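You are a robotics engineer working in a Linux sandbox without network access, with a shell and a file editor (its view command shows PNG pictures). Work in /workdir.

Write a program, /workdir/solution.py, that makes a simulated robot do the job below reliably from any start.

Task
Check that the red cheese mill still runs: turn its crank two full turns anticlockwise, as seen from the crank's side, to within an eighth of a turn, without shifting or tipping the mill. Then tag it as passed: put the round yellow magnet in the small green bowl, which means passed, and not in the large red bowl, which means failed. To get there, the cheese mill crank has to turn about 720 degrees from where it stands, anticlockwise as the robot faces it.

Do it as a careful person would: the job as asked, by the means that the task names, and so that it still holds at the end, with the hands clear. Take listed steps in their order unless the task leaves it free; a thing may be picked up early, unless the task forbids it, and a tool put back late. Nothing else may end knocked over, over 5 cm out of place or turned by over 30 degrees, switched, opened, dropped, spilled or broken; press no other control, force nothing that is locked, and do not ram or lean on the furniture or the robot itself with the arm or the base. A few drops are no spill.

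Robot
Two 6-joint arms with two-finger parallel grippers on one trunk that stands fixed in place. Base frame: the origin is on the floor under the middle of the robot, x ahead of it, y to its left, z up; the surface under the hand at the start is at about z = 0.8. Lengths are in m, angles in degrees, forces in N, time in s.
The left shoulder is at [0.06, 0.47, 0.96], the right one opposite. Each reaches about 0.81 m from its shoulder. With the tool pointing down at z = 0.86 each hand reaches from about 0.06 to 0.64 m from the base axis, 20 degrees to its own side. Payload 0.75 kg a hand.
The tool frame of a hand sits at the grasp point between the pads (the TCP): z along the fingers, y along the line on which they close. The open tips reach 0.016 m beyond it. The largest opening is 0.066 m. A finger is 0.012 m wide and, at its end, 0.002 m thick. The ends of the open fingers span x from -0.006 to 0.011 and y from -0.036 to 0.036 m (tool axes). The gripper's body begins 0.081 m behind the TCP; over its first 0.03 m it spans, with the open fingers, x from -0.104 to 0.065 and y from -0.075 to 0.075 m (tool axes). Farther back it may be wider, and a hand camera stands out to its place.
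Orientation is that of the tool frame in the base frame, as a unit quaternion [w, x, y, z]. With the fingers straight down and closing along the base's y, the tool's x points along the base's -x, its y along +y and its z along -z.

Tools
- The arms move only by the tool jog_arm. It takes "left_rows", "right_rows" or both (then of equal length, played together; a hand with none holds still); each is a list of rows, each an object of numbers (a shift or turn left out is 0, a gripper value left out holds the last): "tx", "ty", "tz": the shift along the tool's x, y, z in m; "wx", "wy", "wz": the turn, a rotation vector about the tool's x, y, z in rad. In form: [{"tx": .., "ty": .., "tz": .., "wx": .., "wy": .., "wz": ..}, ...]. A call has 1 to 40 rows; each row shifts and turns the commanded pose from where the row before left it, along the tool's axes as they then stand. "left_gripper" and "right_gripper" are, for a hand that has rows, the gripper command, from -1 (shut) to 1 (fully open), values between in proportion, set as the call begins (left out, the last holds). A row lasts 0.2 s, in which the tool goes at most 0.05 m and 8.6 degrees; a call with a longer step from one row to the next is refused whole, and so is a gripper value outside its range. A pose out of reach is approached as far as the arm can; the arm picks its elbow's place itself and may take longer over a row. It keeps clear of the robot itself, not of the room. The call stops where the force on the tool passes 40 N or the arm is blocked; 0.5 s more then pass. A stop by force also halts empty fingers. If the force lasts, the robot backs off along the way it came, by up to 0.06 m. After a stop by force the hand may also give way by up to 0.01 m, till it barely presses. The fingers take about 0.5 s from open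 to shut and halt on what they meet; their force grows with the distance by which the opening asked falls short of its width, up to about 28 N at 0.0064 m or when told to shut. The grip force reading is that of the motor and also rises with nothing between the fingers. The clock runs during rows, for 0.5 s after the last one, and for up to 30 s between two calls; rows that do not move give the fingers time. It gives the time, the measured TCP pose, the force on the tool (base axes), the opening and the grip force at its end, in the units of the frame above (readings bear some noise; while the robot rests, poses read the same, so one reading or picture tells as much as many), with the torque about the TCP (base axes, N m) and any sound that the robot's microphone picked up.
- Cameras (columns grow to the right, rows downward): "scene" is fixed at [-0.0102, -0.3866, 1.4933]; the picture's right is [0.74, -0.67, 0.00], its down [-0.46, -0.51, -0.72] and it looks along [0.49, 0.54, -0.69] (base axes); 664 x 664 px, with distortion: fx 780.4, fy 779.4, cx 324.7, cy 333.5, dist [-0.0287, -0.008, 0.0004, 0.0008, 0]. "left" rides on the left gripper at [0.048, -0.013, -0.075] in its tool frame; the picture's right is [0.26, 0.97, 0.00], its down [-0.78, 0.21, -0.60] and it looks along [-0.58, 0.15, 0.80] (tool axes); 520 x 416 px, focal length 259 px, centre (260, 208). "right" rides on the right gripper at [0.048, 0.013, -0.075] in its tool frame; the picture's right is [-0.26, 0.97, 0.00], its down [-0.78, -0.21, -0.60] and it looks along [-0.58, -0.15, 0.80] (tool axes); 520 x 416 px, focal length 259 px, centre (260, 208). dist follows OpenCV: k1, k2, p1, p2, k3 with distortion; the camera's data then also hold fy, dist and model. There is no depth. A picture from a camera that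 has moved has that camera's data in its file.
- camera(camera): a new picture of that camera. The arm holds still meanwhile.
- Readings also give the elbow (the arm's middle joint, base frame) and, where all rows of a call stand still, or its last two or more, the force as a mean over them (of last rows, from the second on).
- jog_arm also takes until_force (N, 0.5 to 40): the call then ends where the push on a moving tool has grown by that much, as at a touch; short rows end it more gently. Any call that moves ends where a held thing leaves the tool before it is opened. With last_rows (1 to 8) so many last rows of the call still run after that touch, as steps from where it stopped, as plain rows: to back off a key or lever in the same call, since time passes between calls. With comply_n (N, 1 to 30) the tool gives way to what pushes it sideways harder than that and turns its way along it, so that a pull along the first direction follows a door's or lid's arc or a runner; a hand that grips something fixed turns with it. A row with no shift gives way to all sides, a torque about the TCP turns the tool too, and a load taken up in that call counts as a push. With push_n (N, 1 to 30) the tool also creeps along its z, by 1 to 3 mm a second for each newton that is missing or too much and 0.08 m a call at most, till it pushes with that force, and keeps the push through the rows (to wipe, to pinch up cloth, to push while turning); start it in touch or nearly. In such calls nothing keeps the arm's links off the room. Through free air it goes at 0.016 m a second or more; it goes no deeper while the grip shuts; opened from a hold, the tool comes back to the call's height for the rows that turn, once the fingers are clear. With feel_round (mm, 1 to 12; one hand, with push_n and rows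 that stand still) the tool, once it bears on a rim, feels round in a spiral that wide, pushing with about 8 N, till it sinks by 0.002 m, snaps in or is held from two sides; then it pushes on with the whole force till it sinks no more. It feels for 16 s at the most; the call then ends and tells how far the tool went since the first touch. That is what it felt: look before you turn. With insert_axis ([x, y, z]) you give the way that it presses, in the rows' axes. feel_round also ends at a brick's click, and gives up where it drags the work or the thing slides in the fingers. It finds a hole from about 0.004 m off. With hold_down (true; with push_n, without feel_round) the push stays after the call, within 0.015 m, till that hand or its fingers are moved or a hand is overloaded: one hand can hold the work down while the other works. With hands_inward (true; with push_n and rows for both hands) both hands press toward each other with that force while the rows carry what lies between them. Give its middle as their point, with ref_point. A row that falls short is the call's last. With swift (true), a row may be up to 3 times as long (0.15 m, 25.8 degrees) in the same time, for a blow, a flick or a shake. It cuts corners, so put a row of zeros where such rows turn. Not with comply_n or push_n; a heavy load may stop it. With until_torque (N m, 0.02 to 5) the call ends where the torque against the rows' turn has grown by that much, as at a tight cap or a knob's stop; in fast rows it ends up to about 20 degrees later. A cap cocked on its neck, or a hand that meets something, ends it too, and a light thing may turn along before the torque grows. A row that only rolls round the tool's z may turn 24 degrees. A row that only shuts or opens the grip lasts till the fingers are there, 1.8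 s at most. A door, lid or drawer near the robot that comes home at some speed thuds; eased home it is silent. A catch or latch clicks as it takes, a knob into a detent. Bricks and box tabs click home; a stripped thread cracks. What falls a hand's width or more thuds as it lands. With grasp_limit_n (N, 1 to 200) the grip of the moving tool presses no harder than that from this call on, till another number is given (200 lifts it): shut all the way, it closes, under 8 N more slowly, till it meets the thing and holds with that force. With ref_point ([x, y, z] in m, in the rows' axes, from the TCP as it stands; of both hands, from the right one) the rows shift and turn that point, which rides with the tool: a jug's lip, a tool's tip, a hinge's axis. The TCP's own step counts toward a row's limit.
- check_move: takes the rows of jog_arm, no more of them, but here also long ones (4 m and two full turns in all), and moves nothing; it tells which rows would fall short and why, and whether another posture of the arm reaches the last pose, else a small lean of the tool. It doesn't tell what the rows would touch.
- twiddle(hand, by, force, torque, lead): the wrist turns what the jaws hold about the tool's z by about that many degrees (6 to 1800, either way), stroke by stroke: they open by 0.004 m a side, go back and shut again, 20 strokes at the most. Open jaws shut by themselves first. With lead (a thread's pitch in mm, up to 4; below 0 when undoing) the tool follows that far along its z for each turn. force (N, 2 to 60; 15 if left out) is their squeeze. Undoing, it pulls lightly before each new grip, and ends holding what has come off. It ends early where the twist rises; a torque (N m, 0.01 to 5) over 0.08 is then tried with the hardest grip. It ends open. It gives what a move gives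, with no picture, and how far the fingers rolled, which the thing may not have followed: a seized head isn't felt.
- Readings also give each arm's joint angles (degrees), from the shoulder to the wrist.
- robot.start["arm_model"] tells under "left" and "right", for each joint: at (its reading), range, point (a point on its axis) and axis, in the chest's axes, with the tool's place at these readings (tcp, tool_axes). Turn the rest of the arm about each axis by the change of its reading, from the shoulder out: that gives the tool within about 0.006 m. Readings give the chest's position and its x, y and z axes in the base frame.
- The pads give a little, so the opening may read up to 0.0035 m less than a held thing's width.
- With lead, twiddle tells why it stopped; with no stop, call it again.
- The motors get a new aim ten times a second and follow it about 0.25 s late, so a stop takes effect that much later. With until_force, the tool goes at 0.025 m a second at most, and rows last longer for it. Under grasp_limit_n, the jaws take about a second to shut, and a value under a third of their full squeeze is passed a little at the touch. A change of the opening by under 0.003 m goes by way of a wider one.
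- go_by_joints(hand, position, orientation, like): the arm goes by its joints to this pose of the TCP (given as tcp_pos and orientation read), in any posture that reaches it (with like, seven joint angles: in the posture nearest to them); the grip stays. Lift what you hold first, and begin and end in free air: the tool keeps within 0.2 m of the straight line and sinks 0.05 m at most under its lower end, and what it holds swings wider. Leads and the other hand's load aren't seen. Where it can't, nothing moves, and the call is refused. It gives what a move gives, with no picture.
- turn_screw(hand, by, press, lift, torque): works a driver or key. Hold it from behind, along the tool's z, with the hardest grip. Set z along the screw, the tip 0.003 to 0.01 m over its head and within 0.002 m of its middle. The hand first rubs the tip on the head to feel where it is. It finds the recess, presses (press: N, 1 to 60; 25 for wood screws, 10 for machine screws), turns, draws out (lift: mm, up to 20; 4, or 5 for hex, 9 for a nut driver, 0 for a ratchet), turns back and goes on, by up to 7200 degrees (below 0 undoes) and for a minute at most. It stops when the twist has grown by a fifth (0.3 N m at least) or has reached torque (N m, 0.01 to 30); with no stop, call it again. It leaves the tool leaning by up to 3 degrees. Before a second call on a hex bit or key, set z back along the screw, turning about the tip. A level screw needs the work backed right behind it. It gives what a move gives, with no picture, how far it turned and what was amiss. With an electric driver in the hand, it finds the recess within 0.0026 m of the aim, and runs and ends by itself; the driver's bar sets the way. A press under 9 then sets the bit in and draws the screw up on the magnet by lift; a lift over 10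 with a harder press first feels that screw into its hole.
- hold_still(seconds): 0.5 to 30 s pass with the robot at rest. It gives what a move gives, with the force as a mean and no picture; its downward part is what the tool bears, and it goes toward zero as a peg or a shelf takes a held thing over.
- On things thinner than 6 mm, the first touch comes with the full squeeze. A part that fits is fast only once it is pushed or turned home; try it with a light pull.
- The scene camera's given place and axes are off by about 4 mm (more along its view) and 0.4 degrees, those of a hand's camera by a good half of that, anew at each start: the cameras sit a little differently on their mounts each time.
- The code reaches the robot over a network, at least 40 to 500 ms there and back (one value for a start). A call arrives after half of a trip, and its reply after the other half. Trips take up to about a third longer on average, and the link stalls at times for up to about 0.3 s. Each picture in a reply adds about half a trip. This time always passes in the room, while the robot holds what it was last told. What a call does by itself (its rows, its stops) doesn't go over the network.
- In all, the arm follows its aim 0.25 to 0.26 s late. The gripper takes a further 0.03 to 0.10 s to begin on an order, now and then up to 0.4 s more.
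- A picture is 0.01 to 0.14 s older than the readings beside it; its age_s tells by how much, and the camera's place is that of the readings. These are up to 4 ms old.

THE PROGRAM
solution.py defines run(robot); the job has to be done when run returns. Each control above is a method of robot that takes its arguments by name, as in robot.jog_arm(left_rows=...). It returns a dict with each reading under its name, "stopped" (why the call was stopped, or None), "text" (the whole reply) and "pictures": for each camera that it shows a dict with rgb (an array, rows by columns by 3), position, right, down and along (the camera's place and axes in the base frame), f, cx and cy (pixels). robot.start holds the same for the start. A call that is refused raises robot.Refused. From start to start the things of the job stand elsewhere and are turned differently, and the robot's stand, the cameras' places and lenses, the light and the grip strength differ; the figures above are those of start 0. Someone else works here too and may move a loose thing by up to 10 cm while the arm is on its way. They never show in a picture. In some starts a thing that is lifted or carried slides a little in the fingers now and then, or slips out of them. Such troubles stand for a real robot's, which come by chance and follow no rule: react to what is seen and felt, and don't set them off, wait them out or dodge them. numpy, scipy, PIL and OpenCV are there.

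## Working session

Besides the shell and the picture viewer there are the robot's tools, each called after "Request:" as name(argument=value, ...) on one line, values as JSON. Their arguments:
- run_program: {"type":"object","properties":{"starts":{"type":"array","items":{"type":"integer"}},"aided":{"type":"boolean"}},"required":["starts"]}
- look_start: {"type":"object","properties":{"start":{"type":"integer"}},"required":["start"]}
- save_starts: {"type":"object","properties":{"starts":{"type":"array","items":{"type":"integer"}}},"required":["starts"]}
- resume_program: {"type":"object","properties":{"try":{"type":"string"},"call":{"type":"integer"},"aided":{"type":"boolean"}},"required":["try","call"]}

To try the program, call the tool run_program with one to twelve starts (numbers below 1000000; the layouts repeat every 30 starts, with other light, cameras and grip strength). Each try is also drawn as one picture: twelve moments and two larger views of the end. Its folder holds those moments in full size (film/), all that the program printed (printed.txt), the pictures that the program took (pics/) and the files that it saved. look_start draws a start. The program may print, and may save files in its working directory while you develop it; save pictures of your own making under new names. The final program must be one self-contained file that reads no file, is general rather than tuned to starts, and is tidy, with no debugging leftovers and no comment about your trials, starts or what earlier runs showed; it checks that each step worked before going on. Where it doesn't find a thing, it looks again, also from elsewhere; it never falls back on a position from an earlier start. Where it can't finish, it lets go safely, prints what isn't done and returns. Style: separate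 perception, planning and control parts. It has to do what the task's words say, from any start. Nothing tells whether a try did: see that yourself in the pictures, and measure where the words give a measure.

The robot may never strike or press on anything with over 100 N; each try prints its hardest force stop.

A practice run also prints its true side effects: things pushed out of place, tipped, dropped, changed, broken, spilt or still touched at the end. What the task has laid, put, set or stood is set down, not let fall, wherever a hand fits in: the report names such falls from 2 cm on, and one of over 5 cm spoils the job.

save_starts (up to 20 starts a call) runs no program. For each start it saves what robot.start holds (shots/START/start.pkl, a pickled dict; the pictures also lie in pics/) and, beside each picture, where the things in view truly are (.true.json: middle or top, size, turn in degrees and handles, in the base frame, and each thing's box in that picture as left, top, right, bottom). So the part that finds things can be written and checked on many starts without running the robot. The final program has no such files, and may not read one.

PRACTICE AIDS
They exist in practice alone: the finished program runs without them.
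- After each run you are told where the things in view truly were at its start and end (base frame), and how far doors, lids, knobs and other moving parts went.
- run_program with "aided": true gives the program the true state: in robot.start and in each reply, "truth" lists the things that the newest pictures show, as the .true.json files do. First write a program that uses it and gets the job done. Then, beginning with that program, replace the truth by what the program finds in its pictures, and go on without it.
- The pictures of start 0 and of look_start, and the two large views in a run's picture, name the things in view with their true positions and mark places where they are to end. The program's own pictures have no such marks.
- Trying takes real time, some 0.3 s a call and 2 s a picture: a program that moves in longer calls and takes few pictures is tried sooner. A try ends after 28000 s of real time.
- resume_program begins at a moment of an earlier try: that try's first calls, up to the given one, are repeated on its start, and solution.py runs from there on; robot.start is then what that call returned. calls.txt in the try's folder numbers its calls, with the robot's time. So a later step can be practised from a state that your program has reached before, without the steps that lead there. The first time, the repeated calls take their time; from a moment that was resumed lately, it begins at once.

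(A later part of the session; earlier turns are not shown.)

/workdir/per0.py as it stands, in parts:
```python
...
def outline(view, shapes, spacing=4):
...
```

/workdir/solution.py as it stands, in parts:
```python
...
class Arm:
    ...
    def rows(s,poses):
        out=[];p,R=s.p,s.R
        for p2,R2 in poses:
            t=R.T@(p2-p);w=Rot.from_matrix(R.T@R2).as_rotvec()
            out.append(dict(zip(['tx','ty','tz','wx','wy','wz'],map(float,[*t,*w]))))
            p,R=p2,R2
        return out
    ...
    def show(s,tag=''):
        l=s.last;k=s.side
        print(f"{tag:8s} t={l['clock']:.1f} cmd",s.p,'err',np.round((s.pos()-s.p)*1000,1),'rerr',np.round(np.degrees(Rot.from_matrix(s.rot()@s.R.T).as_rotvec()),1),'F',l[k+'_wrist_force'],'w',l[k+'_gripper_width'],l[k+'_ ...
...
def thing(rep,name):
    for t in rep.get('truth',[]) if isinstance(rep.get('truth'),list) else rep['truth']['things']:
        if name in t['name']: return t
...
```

```bash
mkdir -p /workdir/src; cd /workdir; cat > src/10_head.py <<'E'
"""Turn the cheese mill's crank twice, then put the yellow magnet in the green bowl.

The mill stands loose, so its knob is never clamped: one finger of the open hand pushes it round
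while the hand rolls along with the crank. Hand cameras guide every contact, because the fingers
lie up to a few centimetres from where the joint readings put them.

Units: metres and degrees. A pose is a position p and a rotation matrix R in the base frame.
"""
from dataclasses import dataclass, replace

import cv2
import numpy as np
from scipy.spatial.transform import Rotation

COUNTER_Z = 0.8
WANTED_TURN = 720.0
UP = np.array([0.0, 0.0, 1.0])


class Failed(Exception):
    """A step could not be done."""


# ======================================================================================
# Geometry
# ======================================================================================

def unit(v):
    return np.asarray(v, float) / np.linalg.norm(v)


def turn(axis, angle):
    return Rotation.from_rotvec(unit(axis) * np.radians(angle)).as_matrix()


def wrap(angle):
    return (angle + 180.0) % 360.0 - 180.0


def signed_angle(a, b, axis):
    """The angle about the unit axis that takes a toward b."""
    a, b = a - axis * (a @ axis), b - axis * (b @ axis)
    return np.degrees(np.arctan2(np.cross(a, b) @ axis, a @ b))


def angle_between(R1, R2):
    return np.degrees(np.arccos(np.clip((np.trace(R1.T @ R2) - 1) / 2, -1, 1)))


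def frame(z, toward_x):
    """The rotation with this z axis whose x axis lies nearest to toward_x."""
    z = unit(z)
    y = unit(np.cross(z, toward_x))
    return np.column_stack([np.cross(y, z), y, z])


def ring(axis, centre, radius, count=36):
    """Points of a circle about the x, y or z axis (0, 1 or 2)."""
    angle = np.linspace(0, 2 * np.pi, count, endpoint=False)
    flat = radius * np.column_stack([np.zeros(count), np.cos(angle), np.sin(angle)])
    return np.roll(flat, axis, axis=1) + centre


def lathe(axis, through, profile):
    """Points of a turned shape from its profile of (place along the axis, radius)."""
    return np.vstack([ring(axis, np.add(through, np.eye(3)[axis] * at), r) for at, r in profile])


E
cat > src/20_things.py <<'E'
# ======================================================================================
# Perception: the things, as convex parts of one colour each
# ======================================================================================

@dataclass(frozen=True)
class Thing:
    """Something that stands on the counter; its own frame has its origin there, z up."""
    p: np.ndarray
    R: np.ndarray

    def place(self, points):
        return np.asarray(points) @ self.R.T + self.p

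    def local(self, points):
        return (points - self.p) @ self.R

    def parts(self):
        return [(colour, self.place(points)) for colour, points in self.PARTS]

    def moved(self, change, about):
        """Shifted by change[:3] and turned about a point by the rotation vector change[3:6]."""
        spin = Rotation.from_rotvec(change[3:6], degrees=True).as_matrix()
        return replace(self, p=about + spin @ (self.p - about) + change[:3], R=spin @ self.R)


@dataclass(frozen=True)
class Mill(Thing):
    """The crank lies on the -x side; its angle counts anticlockwise from hanging down."""
    angle: float = 0.0

    SHAFT_Z = 0.148
    KNOB_X = -0.088
    KNOB_RADIUS = 0.011
    CRANK_RADIUS = 0.06
    FOOT = np.array([0.0, -0.03, 0.0])
    PARTS = [
        ("red", lathe(2, FOOT, [(0.0125, 0.050), (0.053, 0.025)])),
        ("red", lathe(2, FOOT, [(0.048, 0.027), (0.135, 0.024)])),
        ("red", lathe(1, [0, 0, SHAFT_Z], [(-0.05, 0.0405), (0.0735, 0.0405)])),
        ("red", np.array([[x, y, z] for x in (-0.03, 0.03) for y in (-0.017, 0.046)
                          for z in (0.18, 0.2455)])),
        ("black", lathe(2, FOOT, [(0.001, 0.0577), (0.015, 0.0577)])),
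    ]
    KNOB = lathe(0, [KNOB_X, 0, 0], [(-0.02, 0.008), (-0.017, 0.0107), (0.018, 0.0107), (0.02, 0.009)])

    def parts(self):
        return super().parts() + [("black", self.knob_points(self.angle))]

    def moved(self, change, about):
        return replace(super().moved(change, about), angle=self.angle + change[6])

    def axis(self):
        """The shaft's direction, out of the mill."""
        return -self.R[:, 0]

    def hub(self):
        """The middle of the circle that the knob runs on."""
        return self.place([self.KNOB_X, 0, self.SHAFT_Z])

    def radial(self, angle):
        return self.R @ [0, -np.sin(np.radians(angle)), -np.cos(np.radians(angle))]

    def knob(self, angle):
        return self.hub() + self.CRANK_RADIUS * self.radial(angle)

    def knob_points(self, angle):
        return self.place(self.KNOB + [0, 0, self.SHAFT_Z]) + self.CRANK_RADIUS * self.radial(angle)


E
cat > src/30_view.py <<'E'
# ======================================================================================
# Perception: pictures and outline fitting
# ======================================================================================

def soft(x, low, high):
    return np.clip((x - low) / (high - low), 0, 1).astype(np.float32)


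def sample(image, uv):
    flat = uv.reshape(len(uv), -1, 2).astype(np.float32)
    return cv2.remap(image, flat, None, cv2.INTER_LINEAR).reshape(uv.shape[:-1])


class View:
    """One picture: its camera, and per colour how far each pixel is of it or clearly is not."""

    def __init__(self, picture, camera):
        self.on_hand = camera != "scene"
        self.origin = np.array(picture["position"], float)
        self.axes = np.array([picture["right"], picture["down"], picture["along"]], float)
        self.focal = np.array([picture["f"], picture.get("fy", picture["f"])])
        self.centre = np.array([picture["cx"], picture["cy"]])
        self.dist = np.array(picture.get("dist", np.zeros(5)), float)
        self.size = np.array(picture["rgb"].shape[1::-1])
        self.inside, self.outside = self.colour_maps(picture["rgb"])

    @staticmethod
    def colour_maps(rgb):
        """Black may be the robot in front of a thing, so it is outside of no colour."""
        rgb = cv2.GaussianBlur(rgb[..., :3].astype(np.float32), (0, 0), 0.8)
        r, g, b = cv2.split(rgb)
        value = rgb.max(axis=2)
        light = np.percentile(value, 80)
        greenness = (2 * g - r - b) / (r + g + b + 20)
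        warmth = (r - g) / (r + g + 12)
        inside = {
            "red": soft(-greenness, 0.12, 0.24) * soft(value, 0.12 * light, 0.25 * light),
            "yellow": soft(greenness, 0.08, 0.15) * soft(warmth, -0.02, 0.02),
            "green": soft(greenness, 0.08, 0.16) * soft(-warmth, 0.0, 0.06),
        }
        lit = np.maximum(soft(value, 0.2 * light, 0.36 * light), inside["red"])
        outside = {colour: lit * (1 - share) for colour, share in inside.items()}
        inside["black"], outside["black"] = 1 - lit, lit
        return inside, outside

    def project(self, points):
        """Pixels and depths of points."""
        local = (np.asarray(points) - self.origin) @ self.axes.T
        depth = local[..., 2]
        xy = local[..., :2] / np.maximum(depth, 1e-3)[..., None]
        if self.dist.any():
            k1, k2, p1, p2, k3 = self.dist
            x, y = np.clip(xy[..., 0], -1, 1), np.clip(xy[..., 1], -1, 1)
            r2 = x * x + y * y
            gain = r2 * (k1 + r2 * (k2 + r2 * k3))
            xy = xy + np.stack([x * gain + 2 * p1 * x * y + p2 * (r2 + 2 * x * x),
                                y * gain + 2 * p2 * x * y + p1 * (r2 + 2 * y * y)], axis=-1)
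        return xy * self.focal + self.centre, depth

    def ray(self, uv):
        xy = (np.asarray(uv, float) - self.centre) / self.focal
        xy = xy / (1 + self.dist[0] * (xy @ xy))
        return unit(np.append(xy, 1.0) @ self.axes)

    def shows(self, uv, margin=0):
        return ((uv >= margin) & (uv <= self.size - 1 - margin)).all(axis=-1)


class Silhouette:
    """The outline of one convex part in a view, sampled every few pixels."""

    def __init__(self, view, points, spacing=3.0):
        uv, depth = view.project(points)
        ahead = np.flatnonzero(depth > 0.01)
        if len(ahead) < 4:
            ahead = np.arange(len(points))
            uv = uv + 1e5
        order = ahead[cv2.convexHull(uv[ahead].astype(np.float32), returnPoints=False).ravel()]
        sides = np.roll(uv[order], -1, axis=0) - uv[order]
        lengths = np.linalg.norm(sides, axis=1) + 1e-9
        self.side_normals = np.column_stack([sides[:, 1], -sides[:, 0]]) / lengths[:, None]
        self.side_offsets = (uv[order] * self.side_normals).sum(axis=1)
        run = np.append(0, np.cumsum(np.minimum(lengths, 600)))
        at = np.arange(0, run[-1], spacing)
        side = np.searchsorted(run, at, side="right") - 1
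        self.first, self.second = order[side], np.roll(order, -1)[side]
        self.share = ((at - run[side]) / np.diff(run)[side])[:, None]
        self.normals = self.side_normals[side]
        self.uv = view.project(self.on(points))[0]

    def on(self, points):
        """The sampled places on the same part in another pose."""
        return points[self.first] * (1 - self.share) + points[self.second] * self.share

    def beyond(self, uv):
        """How many pixels these places lie outside the outline."""
        return (uv @ self.side_normals.T - self.side_offsets).max(axis=1)


def find_edges(view, colour, uv, normals, reach):
    """Along each normal: the offset of the colour's edge, if one was found, if it may be hidden."""
    band = 6
    steps = np.arange(-2 * reach - band, 2 * reach + band + 1) / 2
    line = uv[:, None] + steps[None, :, None] * normals[:, None]
    inner, outer = (np.cumsum(np.pad(sample(maps[colour], line), ((0, 0), (1, 0))), axis=1)
                    for maps in (view.inside, view.outside))
    before = (inner[:, band:] - inner[:, :-band])[:, :-band - 1] / band
    after = (outer[:, band:] - outer[:, :-band])[:, band + 1:] / band
    offsets, score = steps[band:-band], before * after
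    best = np.argmax(score - 0.25 * np.abs(offsets) / reach, axis=1)
    found = score[np.arange(len(best)), best] > 0.4
    hidden = sample(view.inside["black"], uv + 3 * normals) > 0.5
    return offsets[best], found, hidden & ~found


def match_outline(view, parts, reach):
    """For each part: its silhouette and the free samples on it, with what find_edges tells."""
    silhouettes = [Silhouette(view, points) for _, points in parts]
    matches = []
    for index, ((colour, _), own) in enumerate(zip(parts, silhouettes)):
        free = view.shows(own.uv, 4)
        for other, (other_colour, points) in zip(silhouettes, parts):
            in_front = points is parts[-1][1] or index < len(parts) - 1
            if other is not own and in_front:
                free &= other.beyond(own.uv) > 2
        free = np.flatnonzero(free)
        if len(free):
            edges = find_edges(view, colour, own.uv[free], own.normals[free], reach)
            matches.append((index, own, free) + edges)
    return matches


@dataclass(frozen=True)
class Fit:
    """A thing fitted to a view, with the counts of outline samples for and against it."""
    thing: Thing
    support: int
    against: int

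    def agreement(self):
        return self.support / max(self.support + self.against, 1)


def judge(view, thing):
    support = against = 0
    for *_, found, hidden in match_outline(view, thing.parts(), 2):
        support += int(found.sum())
        against += int((~found & ~hidden).sum())
    return Fit(thing, support, against)


def fit_outline(view, guess, spread, reaches, about=None):
    """Move the guess till its outline lies on the picture's edges.

    spread is how far the guess may be off: in shift (3), in turn (3) and in crank angle.
    """
    about = guess.p if about is None else about
    spread = np.asarray(spread, float)
    loose = np.flatnonzero(spread)
    nudges = np.diag(spread)[loose] * 0.01
    change = np.zeros(len(spread))
    for reach in reaches:
        parts = guess.moved(change, about).parts()
        nudged = [guess.moved(change + nudge, about).parts() for nudge in nudges]
        normal_matrix, gradient = np.eye(len(loose)), -change[loose] / spread[loose]
        for index, own, free, offsets, found, _ in match_outline(view, parts, reach):
            used, offsets = free[found], offsets[found]
            shifted = view.project([own.on(other[index][1])[used] for other in nudged])[0]
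            slopes = ((shifted - own.uv[used]) * own.normals[used]).sum(axis=2).T / 0.01
            weights = min(0.2, 2.0 / reach ** 1.5) / (1 + (offsets / (0.5 * reach)) ** 2) ** 2
            normal_matrix += slopes.T @ (slopes * weights[:, None])
            gradient += slopes.T @ (weights * offsets)
        change[loose] += np.linalg.solve(normal_matrix, gradient) * spread[loose]
    return judge(view, guess.moved(change, about))


E
cat > src/40_find.py <<'E'
# ======================================================================================
# Perception: finding the mill
# ======================================================================================

WIDE_SEARCH = (40, 30, 22, 16, 12, 8, 6, 4, 3, 3)


@dataclass(frozen=True)
class MillBody(Mill):
    """The mill without its crank, for as long as the crank's angle is unknown."""

    def parts(self):
        return super().parts()[:-1]


def fit_mill(view, guess, shift=0.015, tilt=3.0, yaw=3.0, crank=0.0, reaches=WIDE_SEARCH):
    """A hand camera's own errors turn the whole scene about the wrist, which lies behind it."""
    about = view.origin - 0.1 * view.axes[2] if view.on_hand else None
    return fit_outline(view, guess, [shift] * 3 + [tilt, tilt, yaw, crank], reaches, about)


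def mill_guesses(view, count=4):
    """The places on the counter at which the mill's middle lines best cover red."""
    core = np.array([[0, -0.03, z] for z in np.arange(0.025, 0.13, 0.015)]
                    + [[0, y, 0.148] for y in np.arange(-0.035, 0.06, 0.015)]
                    + [[0, 0.015, z] for z in np.arange(0.18, 0.24, 0.015)])
    xs, ys = np.meshgrid(np.arange(0.3, 0.85, 0.01), np.arange(-0.5, 0.6, 0.01))
    places = np.column_stack([xs.ravel(), ys.ravel(), np.full(xs.size, COUNTER_Z)])
    evidence = cv2.GaussianBlur(view.inside["red"] - 0.5 * view.outside["red"], (0, 0), 3)
    guesses = []
    for lift in (-0.02, 0.0, 0.02) if view.on_hand else (0.0,):
        score = sample(evidence, view.project(places[:, None] + core + lift * UP)[0]).mean(axis=1)
        for _ in range(count):
            best = np.argmax(score)
            if score[best] > 0.2:
                guesses.append((score[best], MillBody(places[best] + lift * UP, np.eye(3))))
            score[np.linalg.norm(places - places[best], axis=1) < 0.05] = -1
    return [guess for _, guess in sorted(guesses, key=lambda pair: -pair[0])[:2 * count]]


def is_mill(fit):
    return fit.support >= 50 and fit.agreement() >= 0.7 and fit.thing.R[2, 2] > np.cos(np.radians(15))


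def find_mill_body(view, guess=None):
    """The mill's body, tried at the guess first and then anywhere on the counter; or None."""
    if guess is not None:
        fit = fit_mill(view, MillBody(guess.p, guess.R), tilt=3.0 if view.on_hand else 0.4)
        if is_mill(fit):
            return fit.thing
    for body in mill_guesses(view):
        for yaw in (0, -25, 25):
            start = replace(body, R=turn(UP, yaw))
            fit = fit_mill(view, start, 0.03, 3.0 if view.on_hand else 0.4, 12.0)
            if is_mill(fit):
                return fit.thing
    return None


def knob_score(view, mill, angle):
    """The share of the knob's outline that shows as an edge, less the share that isn't black."""
    own = Silhouette(view, mill.knob_points(angle))
    if view.shows(own.uv, 4).mean() < 0.6:
        return -1.0
    offsets, found, _ = find_edges(view, "black", own.uv, own.normals, 4)
    middle = own.uv.mean(axis=0)
    filling = np.vstack([middle + share * (own.uv - middle) for share in (0.4, 0.75)])
    return (found * (1 - np.abs(offsets) / 8)).mean() - sample(view.outside["black"], filling).mean()


def find_mill(view, guess=None, expected=0.0, within=180.0):
    """The mill with its crank, whose angle is sought around the expected one; or None."""
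    body = find_mill_body(view, guess)
    if body is None:
        return None
    angles = expected + np.arange(-within, within, 2.0)
    scores = [knob_score(view, body, angle) for angle in angles]
    mill = Mill(body.p, body.R, angles[np.argmax(scores)])
    mill = fit_mill(view, mill, 0.005, 1.5, 1.5, 5.0, (8, 6, 4, 3, 3)).thing
    return mill if knob_score(view, mill, mill.angle) > 0.2 else None


E
cat > src/50_kin.py <<'E'
# ======================================================================================
# Planning: kinematics
# ======================================================================================

JOINTS = [0, 1, 3, 4, 5, 6]
ROLL_LIMIT = 171.0


class Kinematics:
    """One arm in the base frame. Joints: waist, shoulder, elbow, forearm roll, pitch, roll."""

    def __init__(self, start, side):
        model = start["arm_model"][side]
        chest, origin = np.array(start["chest axes"]).T, np.array(start["chest position"])
        self.limits = np.array(model["range"])[JOINTS]
        self.points = np.array(model["point"])[JOINTS] @ chest.T + origin
        self.axes = np.array([unit(chest @ model["axis"][j]) for j in JOINTS])
        self.tcp = chest @ model["tcp"] + origin
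        self.tool = Rotation.from_matrix(chest @ np.array(model["tool_axes"]).T).as_matrix()
        self.points, self.axes, self.tcp, self.tool = self.chain(-np.array(model["at"])[JOINTS])
        self.shoulder, self.elbow, self.wrist = self.points[[1, 2, 4]]
        self.upper_arm = np.linalg.norm(self.elbow - self.shoulder)
        self.forearm = np.linalg.norm(self.wrist - self.elbow)
        self.wrist_in_tool = self.tool.T @ (self.wrist - self.tcp)

    def chain(self, q):
        """The joints' points and axes and the tool's pose at the joint angles q."""
        R, shift = np.eye(3), np.zeros(3)
        steps = Rotation.from_rotvec(self.axes * np.radians(q)[:, None]).as_matrix()
        points, axes = [], []
        for point, axis, step in zip(self.points, self.axes, steps):
            points.append(R @ point + shift)
            axes.append(R @ axis)
            shift = shift + R @ (point - step @ point)
            R = R @ step
        return np.array(points), np.array(axes), R @ self.tcp + shift, R @ self.tool

    def forward(self, q):
        return self.chain(q)[2:]

    def wrist_of(self, p, R):
        return p + R @ self.wrist_in_tool

    def inverse(self, p, R, flipped):
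        """Joint angles with the wrist pitched down or (flipped) up; None if it is too far."""
        reach = self.wrist_of(p, R) - self.shoulder
        cosine = (reach @ reach - self.upper_arm ** 2 - self.forearm ** 2) / (2 * self.upper_arm * self.forearm)
        if abs(cosine) > 1:
            return None
        a, upper, fore = self.axes, self.elbow - self.shoulder, self.wrist - self.elbow
        waist = signed_angle(np.cross(a[1], UP), reach, a[0])
        elbow = np.degrees(np.arccos(cosine)) - signed_angle(upper, fore, a[2])
        shoulder = signed_angle(upper + turn(a[2], elbow) @ fore, turn(a[0], -waist) @ reach, a[1])
        rest = (turn(a[0], waist) @ turn(a[1], shoulder + elbow)).T @ R @ self.tool.T
        pitch = np.degrees(np.arccos(np.clip(a[5] @ rest @ a[5], -1, 1))) * (-1 if flipped else 1)
        twist = signed_angle(turn(a[4], pitch) @ a[5], rest @ a[5], a[3])
        roll = signed_angle(a[4], (turn(a[3], twist) @ turn(a[4], pitch)).T @ rest @ a[4], a[5])
        return np.array([waist, shoulder, elbow, twist, pitch, roll])

    def allows(self, q, margin=3.0):
        return q is not None and bool(((q > self.limits[:, 0] + margin) & (q < self.limits[:, 1] - margin)).all())

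    def line(self, q, p, R):
        """The joint path that takes the tool straight from q to a pose; None if there is none."""
        p0, R0 = self.forward(q)
        spin = Rotation.from_matrix(R0.T @ R).as_rotvec()
        count = int(max(np.linalg.norm(p - p0) / 0.02, angle_between(R0, R) / 5)) + 1
        path = [q]
        for share in np.arange(1, count + 1) / count:
            R_now = R0 @ Rotation.from_rotvec(share * spin).as_matrix()
            q_now = self.inverse(p0 + share * (p - p0), R_now, q[4] < 0)
            if not self.allows(q_now, 1.0) or np.abs(q_now - path[-1]).max() > 45:
                return None
            path.append(q_now)
        return path[1:]


def leaning(azimuth, lean, roll=0.0):
    """A tool that leans from straight down toward a compass direction, fingers side by side."""
    down = np.diag([-1.0, 1.0, -1.0])
    return turn(UP, azimuth) @ turn([0, 1, 0], -lean) @ down @ turn(UP, roll)


# ======================================================================================
# Planning: the crank
# ======================================================================================

FORK_OPENING = 0.066
KNOB_IN_FORK = np.array([-0.002, 0.0, 0.0])
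KNOB_ON_FINGER = KNOB_IN_FORK + [0, FORK_OPENING / 2 - Mill.KNOB_RADIUS, 0]
ROLL_LEAD = 12.0


def wrist_on_shaft(kinematics, mill, standoff=0.0):
    """From this place of the wrist, its own joints alone lead the fingers round the circle."""
    length = np.linalg.norm(KNOB_ON_FINGER - kinematics.wrist_in_tool)
    return mill.hub() + mill.axis() * (np.sqrt(length ** 2 - Mill.CRANK_RADIUS ** 2) + standoff)


def fork_joints(kinematics, mill, angle, in_hand, wrist, near_roll, standoff=0.0):
    """Joint angles that have the knob at in_hand, and the roll that this would ideally take.

    The ideal roll is the one within half a turn of near_roll; the joints keep to their limit.
    """
    own = frame(in_hand - kinematics.wrist_in_tool, [1, 0, 0])
    toward = mill.knob(angle) + standoff * mill.axis() - wrist

    def solve(lead):
        R = frame(toward, mill.radial(angle + lead)) @ own.T
        q = kinematics.inverse(wrist - R @ kinematics.wrist_in_tool, R, flipped=True)
        if q is None:
            raise Failed("the crank is out of reach")
        q[5] = near_roll + wrap(q[5] - near_roll)
        return q

    ideal = solve(ROLL_LEAD)[5]
    excess = ideal - np.clip(ideal, -ROLL_LIMIT, ROLL_LIMIT)
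    q = solve(ROLL_LEAD - excess)
    q[5] = np.clip(q[5], -ROLL_LIMIT, ROLL_LIMIT)
    if not kinematics.allows(q):
        raise Failed("the crank is out of reach")
    return q, ideal


E
cat > src/70_arm.py <<'E'
# ======================================================================================
# Control: one arm
# ======================================================================================

FULL_OPENING = 0.066
DEAD_BAND = np.array([0.2, 1.0, 0.48, 0.22, 0.25, 0.22])
MOST_ROWS = 40


def look(robot, camera):
    return View(robot.camera(camera=camera)["pictures"][camera], camera)


class Arm:
    """Moves one arm along joint paths, allowing for the dead band that friction gives each joint."""

    def __init__(self, robot, side):
        self.robot, self.side = robot, side
        self.kinematics = Kinematics(robot.start, side)
        self.reply = robot.start
        self.reset_command()

    def reading(self, name):
        return self.reply[f"{self.side}_{name}"]

    def pose(self):
        w, x, y, z = self.reading("orientation")
        return np.array(self.reading("tcp_pos")), Rotation.from_quat([x, y, z, w]).as_matrix()

    def joints(self):
        """From the pose where that agrees with the joint readings, as it is read more finely."""
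        read = np.array(self.reading("joint angles"))[JOINTS]
        solved = self.kinematics.inverse(*self.pose(), read[4] < 0)
        return solved if solved is not None and np.abs(solved - read).max() < 1 else read

    def opening(self):
        return self.reading("gripper_width")

    def look(self):
        return look(self.robot, self.side)

    def reset_command(self):
        self.command = self.joints()
        self.slack = np.zeros(6)

    def jog(self, commands, **options):
        """Play commanded joint angles as rows. False if the call was stopped."""
        rows, (p, R) = [], self.kinematics.forward(self.command)
        for q in commands:
            p_next, R_next = self.kinematics.forward(q)
            step = np.append(R.T @ (p_next - p), Rotation.from_matrix(R.T @ R_next).as_rotvec())
            rows.append(dict(zip(("tx", "ty", "tz", "wx", "wy", "wz"), map(float, step))))
            p, R = p_next, R_next
        lag = self.command - self.joints()
        self.reply = self.robot.jog_arm(**{f"{self.side}_rows": rows}, **options)
        if self.reply["stopped"]:
            self.reset_command()
            return False
        self.command = commands[-1]
        self.slack = np.clip(self.slack + self.command - self.joints() - lag, -DEAD_BAND, DEAD_BAND)
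        return True

    def subdivide(self, start, path, step, angle):
        """Split a joint path so that the tool goes at most step and turns at most angle in a row."""
        fine = []
        for q in path:
            (p0, R0), (p1, R1) = self.kinematics.forward(start), self.kinematics.forward(q)
            swing = max(angle_between(R0, R1), np.abs(q - start).max() / 1.3)
            count = int(max(np.linalg.norm(p1 - p0) / step, swing / angle)) + 1
            fine += [start + (q - start) * k / count for k in range(1, count + 1)]
            start = q
        return fine

    def follow(self, path, step=0.021, angle=6.0, **options):
        """Go through a list of joint angles. False if something stopped the arm."""
        here = self.joints()
        slack, sag = self.slack, self.command - here - self.slack
        commands = []
        for q in self.subdivide(here, path, step, angle):
            slack = np.clip(slack + 25 * DEAD_BAND * (q - here), -DEAD_BAND, DEAD_BAND)
            commands.append(q + sag + slack)
            here = q
        commands = self.subdivide(self.command, commands, 0.04, 7.5)
        return all(self.jog(commands[k:k + MOST_ROWS], **options) for k in range(0, len(commands), MOST_ROWS))

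    def move(self, p, R, step=0.021, **options):
        """Go straight to a pose. False if something stopped the arm."""
        path = self.kinematics.line(self.joints(), p, R)
        if path is None:
            raise Failed(f"the {self.side} arm cannot go straight to {np.round(p, 2)}")
        return self.follow(path, step, **options)

    def change_posture(self, q):
        """Go by the joints, as is needed to flip the wrist."""
        p, R = self.kinematics.forward(q)
        x, y, z, w = Rotation.from_matrix(R).as_quat()
        self.reply = self.robot.go_by_joints(hand=self.side, position=p.tolist(), orientation=[w, x, y, z],
                                             like=np.insert(q, 2, 0.0).tolist())
        self.reset_command()
        if self.reply["stopped"] or np.abs(self.joints() - q).max() > 15:
            raise Failed(f"the {self.side} arm did not change its posture")
        self.command = q

    def grip(self, opening, **options):
        order = float(np.clip(2 * opening / FULL_OPENING - 1, -1, 1))
        return self.jog([self.command] * 3, **{f"{self.side}_gripper": order}, **options)


E
cat > src/80_crank.py <<'E'
# ======================================================================================
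# Control: turning the crank
# ======================================================================================

class CrankJob:
    """Turns the crank with the left hand in strokes, each as long as the wrist can roll."""

    STEP = 30.0
    CLOSE_ENOUGH = 5.0
    CLEAR_STANDOFF = 0.065

    def __init__(self, arm):
        self.arm, self.kinematics = arm, arm.kinematics
        self.mill = None
        self.first_angle = None

    def turned(self):
        return 0.0 if self.first_angle is None else self.mill.angle - self.first_angle

    def left_to_turn(self):
        return WANTED_TURN - self.turned()

    def track(self, expected, within):
        """Look at the mill again. False if it or its knob does not show."""
        mill = find_mill(self.arm.look(), self.mill, expected, within)
        if mill is not None:
            self.mill = mill
        return mill is not None

    def knob_in_hand(self):
        p, R = self.arm.pose()
        return R.T @ (self.mill.knob(self.mill.angle) - p)

    def survey(self):
        """Find the mill from well back, looking along the counter from several places."""
        for y, z, azimuth in ((0.15, 0.97, 0), (0.05, 0.97, -10), (0.25, 0.97, 5), (0.1, 1.03, 0)):
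            self.arm.move(np.array([0.26, y, z]), leaning(azimuth, 65))
            if self.track(0.0, 180):
                return
        raise Failed("the mill's crank was not found")

    def aim(self, standoff, step=0.021):
        """Put the fork so far before the knob, with the roll that leaves room for a stroke."""
        wrist = wrist_on_shaft(self.kinematics, self.mill, standoff)
        q, _ = fork_joints(self.kinematics, self.mill, self.mill.angle, KNOB_IN_FORK, wrist, -8.0, standoff)
        return self.arm.follow([q], step)

    def engage(self):
        for standoff, step in ((self.CLEAR_STANDOFF, 0.021), (0.045, 0.008), (0.0, 0.006)):
            if not (self.aim(standoff, step) and self.track(self.mill.angle, 60)):
                return False
            if self.first_angle is None:
                self.first_angle = self.mill.angle
        return True

    def stroke(self):
        while self.left_to_turn() > self.CLOSE_ENOUGH:
            wrist = self.kinematics.wrist_of(*self.arm.pose())
            ideal = wrist_on_shaft(self.kinematics, self.mill)
            miss = self.mill.R.T @ (wrist - ideal)
            if abs(miss[0]) > 0.005 or np.linalg.norm(miss[1:]) > 0.015:
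                wrist = ideal
            path, roll, angle = [], self.arm.joints()[5], self.mill.angle
            for angle in self.mill.angle + np.linspace(0, min(self.STEP, self.left_to_turn()), 7)[1:]:
                q, roll = fork_joints(self.kinematics, self.mill, angle, KNOB_ON_FINGER, wrist, roll)
                path.append(q)
                if roll > 178:
                    break
            if not (self.arm.follow(path, step=0.006) and self.track(angle, 50)):
                return
            if roll > 178 or self.mill.angle < angle - 15:
                return

    def disengage(self):
        p, R = self.arm.pose()
        p = p + R[:, 1] * 0.008
        self.arm.move(p, R, 0.006)
        self.arm.move(p + self.mill.axis() * self.CLEAR_STANDOFF, R, 0.008)

    def run(self):
        self.survey()
        for _ in range(4):
            if self.engage():
                self.stroke()
            self.disengage()
            self.track(self.mill.angle, 90)
            if self.left_to_turn() < 15:
                return
        raise Failed("the crank")


E
cat > src/95_main.py <<'E'
def run(robot):
    left, right = Arm(robot, "left"), Arm(robot, "right")
    right.move(np.array([0.22, -0.35, 1.08]), leaning(0, 0))
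    left.move(np.array([0.2, 0.25, 1.12]), leaning(0, 0))
    left.change_posture(left.kinematics.inverse(np.array([0.26, 0.15, 1.06]), leaning(0, 65), True))
    try:
        CrankJob(left).run()
    except Failed as e:
        print(e)
E
cat > dev.py <<'E'


# ---- development wrapper (not part of the final program)
import pickle as _pk, traceback as _tb, time as _time
np.set_printoptions(precision=4, suppress=True, linewidth=200)
_LOG = []; _TXT = []; _ST = {}
def note(*a): _TXT.append(' '.join(str(x) for x in a))
def _truth(name):
    for t in _ST.get('truth') or []:
        if name in t['name']: return t
class _Spy:
    def __init__(s, r): s._r = r; s.start = r.start; s.Refused = r.Refused; s.n = 0
    def __getattr__(s, name):
        def call(**kw):
            rep = getattr(s._r, name)(**kw); s.n += 1
            if rep.get('truth'): _ST['truth'] = rep['truth']
            if 'clock' in rep: _ST['clock'] = rep['clock']
            _ST['n'] = s.n
            _LOG.append(dict(n=s.n, call=name, args=kw, reply=rep))
            if rep.get('stopped'): note('  STOP', s.n, rep['stopped'])
            if 'sound' in rep.get('text', '').lower() or 'hear' in rep.get('text', '').lower():
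                note('  SOUND', s.n, [l for l in rep['text'].split('\n') if 'sound' in l.lower() or 'hear' in l.lower()])
            return rep
        return call
def _after(cls, name, fn):
    old = getattr(cls, name)
    def new(self, *a, **k):
        out = old(self, *a, **k); fn(self, out, *a, **k); return out
    setattr(cls, name, new)
def _track(job, ok, expected, within):
    c, m = _truth('crank'), _truth('rotary')
    if job.mill is None: return note('track failed')
    w = job.kinematics.wrist_of(*job.arm.pose()) - wrist_on_shaft(job.kinematics, job.mill)
    note(f"#{_ST['n']} t={_ST['clock']:.0f} ok={int(ok)} exp {expected:.0f} seen {job.mill.angle:.1f}", f"true {c['now']}" if c else '', 'knob', np.round(job.knob_in_hand() * 1000), 'wrist', np.round(job.mill.R.T @ w * 1000),
         'roll', round(job.arm.joints()[5]), (m['centre'], m['yaw'], m['tilt']) if m else '')
_after(CrankJob, 'track', _track)
_run = run
def run(robot):
    t0 = _time.process_time()
    try: _run(_Spy(robot))
    except Exception: print(_tb.format_exc())
    finally:
        note('cpu', _time.process_time() - t0)
        _pk.dump((robot.start, _LOG), open('log.pkl', 'wb')); open('notes.txt', 'w').write('\n'.join(_TXT) + '\n')
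E
cat > build.sh <<'E'
#!/bin/bash
cd /workdir; cat src/*.py > clean.py
if [ "$1" = final ]; then cp clean.py solution.py; else cat clean.py dev.py > solution.py; fi
python3 -c "import ast;ast.parse(open('/workdir/solution.py').read())"
E
chmod +x build.sh; ./build.sh
cat > t.py <<'E'
from clean import *
import pickle,glob,time,json
np.set_printoptions(precision=1,suppress=True)
for f in sorted(glob.glob('runs/006_*/log.pkl')):
    for e in pickle.load(open(f,'rb')):
        if e['tag'] in('far','mid','c0_0','c90_90','park'):
            v=View(e['pic'],e['cam']);t=time.time();m=find_mill(v)
            c=[t for t in e['truth'] if 'pivot' in t][0]
            if m is None: print(f,e['tag'],None,find_mill_body(v) is not None);continue
            j=judge(v,m);print(f[5:16],e['tag'],(m.p-np.array(c['pivot'])-[0.05,0,-0.148])*1000,Rotation.from_matrix(m.R).as_rotvec(degrees=True),round(m.angle,1),j.support,j.against,round(knob_score(v,m,m.angle),2),round(time.time()-t,2))
E
python3 t.py
```

```text
006_start14 park [10.8  2.  -2.2] [-0.3 -0.7  0.2] 0.0 157 4 0.49 0.56
006_start14 far [  2.8  19.4 -10.4] [-2.   0.8  1.4] 1.3 170 15 0.9 0.5
006_start14 mid [ 2.3 14.2 -3. ] [-2.4  1.   2.2] 0.7 254 9 0.9 0.7
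runs/006_start14/log.pkl c0_0 None True
006_start14 c90_90 [ -3.1  12.9 -10.1] [-3.1  1.9  3.7] -0.6 276 14 0.84 1.89
006_start14 c90_90 [10.6  1.7 -2. ] [-0.3 -0.6  0.1] 0.9 155 4 0.47 0.3
runs/006_start16/log.pkl park None False
006_start16 far [-10.1  42.8 -13.1] [0.8 0.5 3.8] -0.1 189 18 0.72 0.29
006_start16 mid [-7.8 35.8 -4.1] [0.1 0.7 4.7] -0.2 251 18 0.81 1.2
runs/006_start16/log.pkl c0_0 None False
runs/006_start16/log.pkl c90_90 None False
runs/006_start16/log.pkl c90_90 None False
runs/006_start18/log.pkl park None False
006_start18 far [ 1.3 -5.6 -0.8] [ 0.3 -0.5 -0.1] -1.8 190 17 0.6 0.31
006_start18 mid [-0.2 -4.5 -3.9] [ 0.5 -0.2 -0.9] -0.1 245 11 0.9 0.34
006_start18 c0_0 [-1.1 -4.1 -4.9] [ 0.4  0.3 -0.8] 0.0 236 40 0.53 1.6
runs/006_start18/log.pkl c90_90 None False
runs/006_start18/log.pkl c90_90 None False
006_start24 park [-0.8  3.7 -2. ] [-0.2  0.1  0.2] -0.4 254 4 0.88 0.36
006_start24 far [-1.5  7.9 -7.4] [-0.5  1.   0.2] 0.8 193 22 0.63 0.34
006_start24 mid [-2.4  8.4 -4.6] [-0.6  1.6  0.6] 1.4 259 10 0.86 1.59
runs/006_start24/log.pkl c0_0 None False
runs/006_start24/log.pkl c90_90 None False
006_start24 c90_90 [-0.8  3.7 -2.2] [-0.3  0.2  0.1] 0.1 247 2 0.75 0.32
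006_start3/ park [-5.4 -2.1  0.7] [ 0.5 -0.2  0.6] -1.8 216 8 0.87 0.31
006_start3/ far [ -3.3 -14.9  17.3] [ 1.9 -2.5 -1.2] -3.3 205 19 0.54 0.29
006_start3/ mid [ -7.4 -18.1  12.4] [ 2.2 -2.2 -2.9] -1.1 259 8 0.85 0.33
runs/006_start3/log.pkl c0_0 None False
runs/006_start3/log.pkl c90_90 None False
006_start3/ c90_90 [-5.9 -2.8  1. ] [ 0.3 -0.   0.5] -1.7 218 4 0.87 0.31
runs/006_start34/log.pkl park None False
006_start34 far [4.  0.3 3.1] [ 2.9  0.1 -1.9] 0.3 199 20 0.72 0.28
006_start34 mid [1.3 1.2 3.5] [ 3.1  0.1 -1.6] 0.8 264 13 0.81 1.04
runs/006_start34/log.pkl c0_0 None True
runs/006_start34/log.pkl c90_90 None False
runs/006_start34/log.pkl c90_90 None False
```

Request:
run_program(starts=[3], aided=true)

```text
start 3: the program ran to its end; ended at 82 s after 43 calls; force stops 0; side effects: none; picture: runs/008_start3/film.png
truly, at the start (base frame, m): cheese mill crank middle [0.432, 0.15, 0.9], turned to -0.0 degrees (shut 0.0, open 360.0); fridge magnet middle [0.436, -0.083, 0.804], turned -51.0 degrees; ramekin middle [0.607, -0.106, 0.821], turned -18.0 degrees; rotary cheese mill middle [0.51, 0.144, 0.923], turned -180.0 degrees; mixing bowl middle [0.56, -0.28, 0.836], turned 90.0 degrees
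truly, at the end (base frame, m): cheese mill crank middle [0.432, 0.13, 0.904], turned to 24.1 degrees (shut 0.0, open 360.0); fridge magnet middle [0.436, -0.083, 0.804], turned -51.0 degrees; ramekin middle [0.607, -0.106, 0.821], turned -18.0 degrees; rotary cheese mill middle [0.51, 0.144, 0.923], turned -180.0 degrees; mixing bowl middle [0.56, -0.28, 0.836], turned 90.0 degrees
truly, parts that move: cheese mill crank turns from 0 (shut) to 360 (open) degrees: -0 at the start, -0 to 24.1 on the way, 24.1 at the end
the crank
```

```bash
cd /workdir; d=$(ls -d runs/* | tail -1); cat $d/notes.txt
```

```text
#5 t=13 ok=1 exp 0 seen -2.4 true -0.0 knob [-13. -14. 170.] wrist [-140.   11.  104.] roll -54 ([0.51, 0.144, 0.923], -180.0, 0)
#7 t=16 ok=1 exp -2 seen -2.5 true -0.0 knob [-19.  -9.  59.] wrist [-61.   3.   0.] roll -25 ([0.51, 0.144, 0.923], -180.0, 0)
#9 t=19 ok=1 exp -3 seen -0.9 true -0.0 knob [-21.  -4.  44.] wrist [-46.  -6.  -5.] roll -26 ([0.51, 0.144, 0.923], -180.0, 0)
#11 t=22 ok=1 exp -1 seen -0.2 true -0.0 knob [-8.  1. -1.] wrist [ 1. -4. -3.] roll -25 ([0.51, 0.144, 0.923], -180.0, 0)
#13 t=26 ok=0 exp 30 seen -0.2 true 23.9 knob [-16.  46.  -9.] wrist [ 3. -3. -5.] roll 13 ([0.51, 0.144, 0.923], -180.0, 0)
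#16 t=34 ok=1 exp -0 seen 21.7 true 24.1 knob [-24.   7.  57.] wrist [-61.  17. -18.] roll 17 ([0.51, 0.144, 0.923], -180.0, 0)
#18 t=36 ok=1 exp 22 seen 20.9 true 24.1 knob [-24.  -6.  65.] wrist [-68.   4.  -4.] roll 2 ([0.51, 0.144, 0.923], -180.0, 0)
#20 t=39 ok=1 exp 21 seen 20.2 true 24.1 knob [-16.  -1.  45.] wrist [-46.  -1.   0.] roll -1 ([0.51, 0.144, 0.923], -180.0, 0)
#22 t=42 ok=0 exp 20 seen 20.2 true 24.1 knob [-3.  1.  1.] wrist [-0. -1. -1.] roll -3 ([0.51, 0.144, 0.923], -180.0, 0)
#25 t=50 ok=1 exp 20 seen 20.8 true 24.1 knob [-22. -13.  61.] wrist [-64.   5.  -6.] roll 0 ([0.51, 0.144, 0.923], -180.0, 0)
#27 t=52 ok=1 exp 21 seen 20.9 true 24.1 knob [-22.  -5.  64.] wrist [-66.  -1.  -0.] roll -1 ([0.51, 0.144, 0.923], -180.0, 0)
#29 t=55 ok=1 exp 21 seen 20.4 true 24.1 knob [-16.  -2.  44.] wrist [-45.   0.  -2.] roll -1 ([0.51, 0.144, 0.923], -180.0, 0)
#31 t=58 ok=0 exp 20 seen 20.4 true 24.1 knob [-3. -1. -0.] wrist [ 1.  2. -2.] roll -3 ([0.51, 0.144, 0.923], -180.0, 0)
#34 t=66 ok=1 exp 20 seen 20.7 true 24.1 knob [-22. -16.  61.] wrist [-63.   9.  -5.] roll 1 ([0.51, 0.144, 0.923], -180.0, 0)
#36 t=68 ok=1 exp 21 seen 20.4 true 24.1 knob [-22.  -7.  64.] wrist [-66.   3.  -2.] roll 0 ([0.51, 0.144, 0.923], -180.0, 0)
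#38 t=70 ok=1 exp 20 seen 19.8 true 24.1 knob [-16.   0.  44.] wrist [-45.  -1.   0.] roll -2 ([0.51, 0.144, 0.923], -180.0, 0)
#40 t=74 ok=0 exp 20 seen 19.8 true 24.1 knob [-0.  2.  0.] wrist [ 1. -1.  2.] roll -5 ([0.51, 0.144, 0.923], -180.0, 0)
#43 t=81 ok=1 exp 20 seen 20.8 true 24.1 knob [-17. -13.  59.] wrist [-61.   4.  -2.] roll -1 ([0.51, 0.144, 0.923], -180.0, 0)
cpu 16.441240689
```

```bash
cd /workdir; cat > dbg.py <<'E'
from clean import *
import pickle,sys
np.set_printoptions(precision=3,suppress=True,linewidth=200)
def draw(v,rgb,thing):
    im=rgb[...,::-1].copy()
    if thing is not None:
        for _,own,free,off,found,hid in match_outline(v,thing.parts(),2):
            for u,f,h in zip(own.uv[free],found,hid): cv2.circle(im,tuple(np.round(u).astype(int)),1,(0,255,0) if f else (255,0,0) if h else (0,255,255),-1)
    return im
def tile(ims,cols,out='v.png',s=1):
    H=max(i.shape[0] for i in ims);W=max(i.shape[1] for i in ims)
    ims=[cv2.copyMakeBorder(i,0,H-i.shape[0],0,W-i.shape[1],0) for i in ims]
    while len(ims)%cols: ims.append(np.zeros_like(ims[0]))
    cv2.imwrite(out,cv2.resize(np.vstack([np.hstack(ims[i:i+cols]) for i in range(0,len(ims),cols)]),None,fx=s,fy=s,interpolation=cv2.INTER_AREA))
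def shots(run,cam=None):
    st,log=pickle.load(open(f'runs/{run}/log.pkl','rb'))
    for e in log:
        if e['call']=='camera' and cam in (None,e['args']['camera']):
            c=e['args']['camera'];p=e['reply']['pictures'][c];yield e['n'],View(p,c),p['rgb'],e['reply'].get('truth')
E
cat > t.py <<'E'
from dbg import *
m=None;ims=[]
for n,v,rgb,tr in shots('008_start3'):
    if n>22:break
    if m is None: m=find_mill(v);continue
    f=fit_mill(v,MillBody(m.p,m.R));print(n,f.support,f.against,f.thing.p,Rotation.from_matrix(f.thing.R).as_rotvec(degrees=True))
    m2=find_mill(v,m);m=m2 or m
    if n in(9,11,13,22):ims.append(draw(v,rgb,m2 or f.thing))
    if n==13: extra=[cv2.cvtColor((255*x).astype(np.uint8),cv2.COLOR_GRAY2BGR) for x in (v.inside['red'],v.inside['black'])]
tile(ims+extra,3)
E
python3 t.py
```

```text
7 194 55 [0.502 0.131 0.812] [ 2.088 -1.971 -2.03 ]
9 201 62 [0.502 0.131 0.812] [ 2.199 -1.852 -2.827]
11 239 70 [0.503 0.134 0.81 ] [ 2.407 -2.613 -3.211]
13 237 142 [0.499 0.131 0.812] [ 1.225 -0.526 -2.06 ]
16 270 59 [0.503 0.127 0.814] [ 1.581 -3.186 -2.193]
18 239 55 [0.503 0.128 0.814] [ 1.727 -2.658 -1.714]
20 227 74 [0.503 0.13  0.814] [ 1.89  -2.35  -1.455]
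22 227 113 [0.501 0.133 0.812] [ 1.815 -1.192 -1.967]
```

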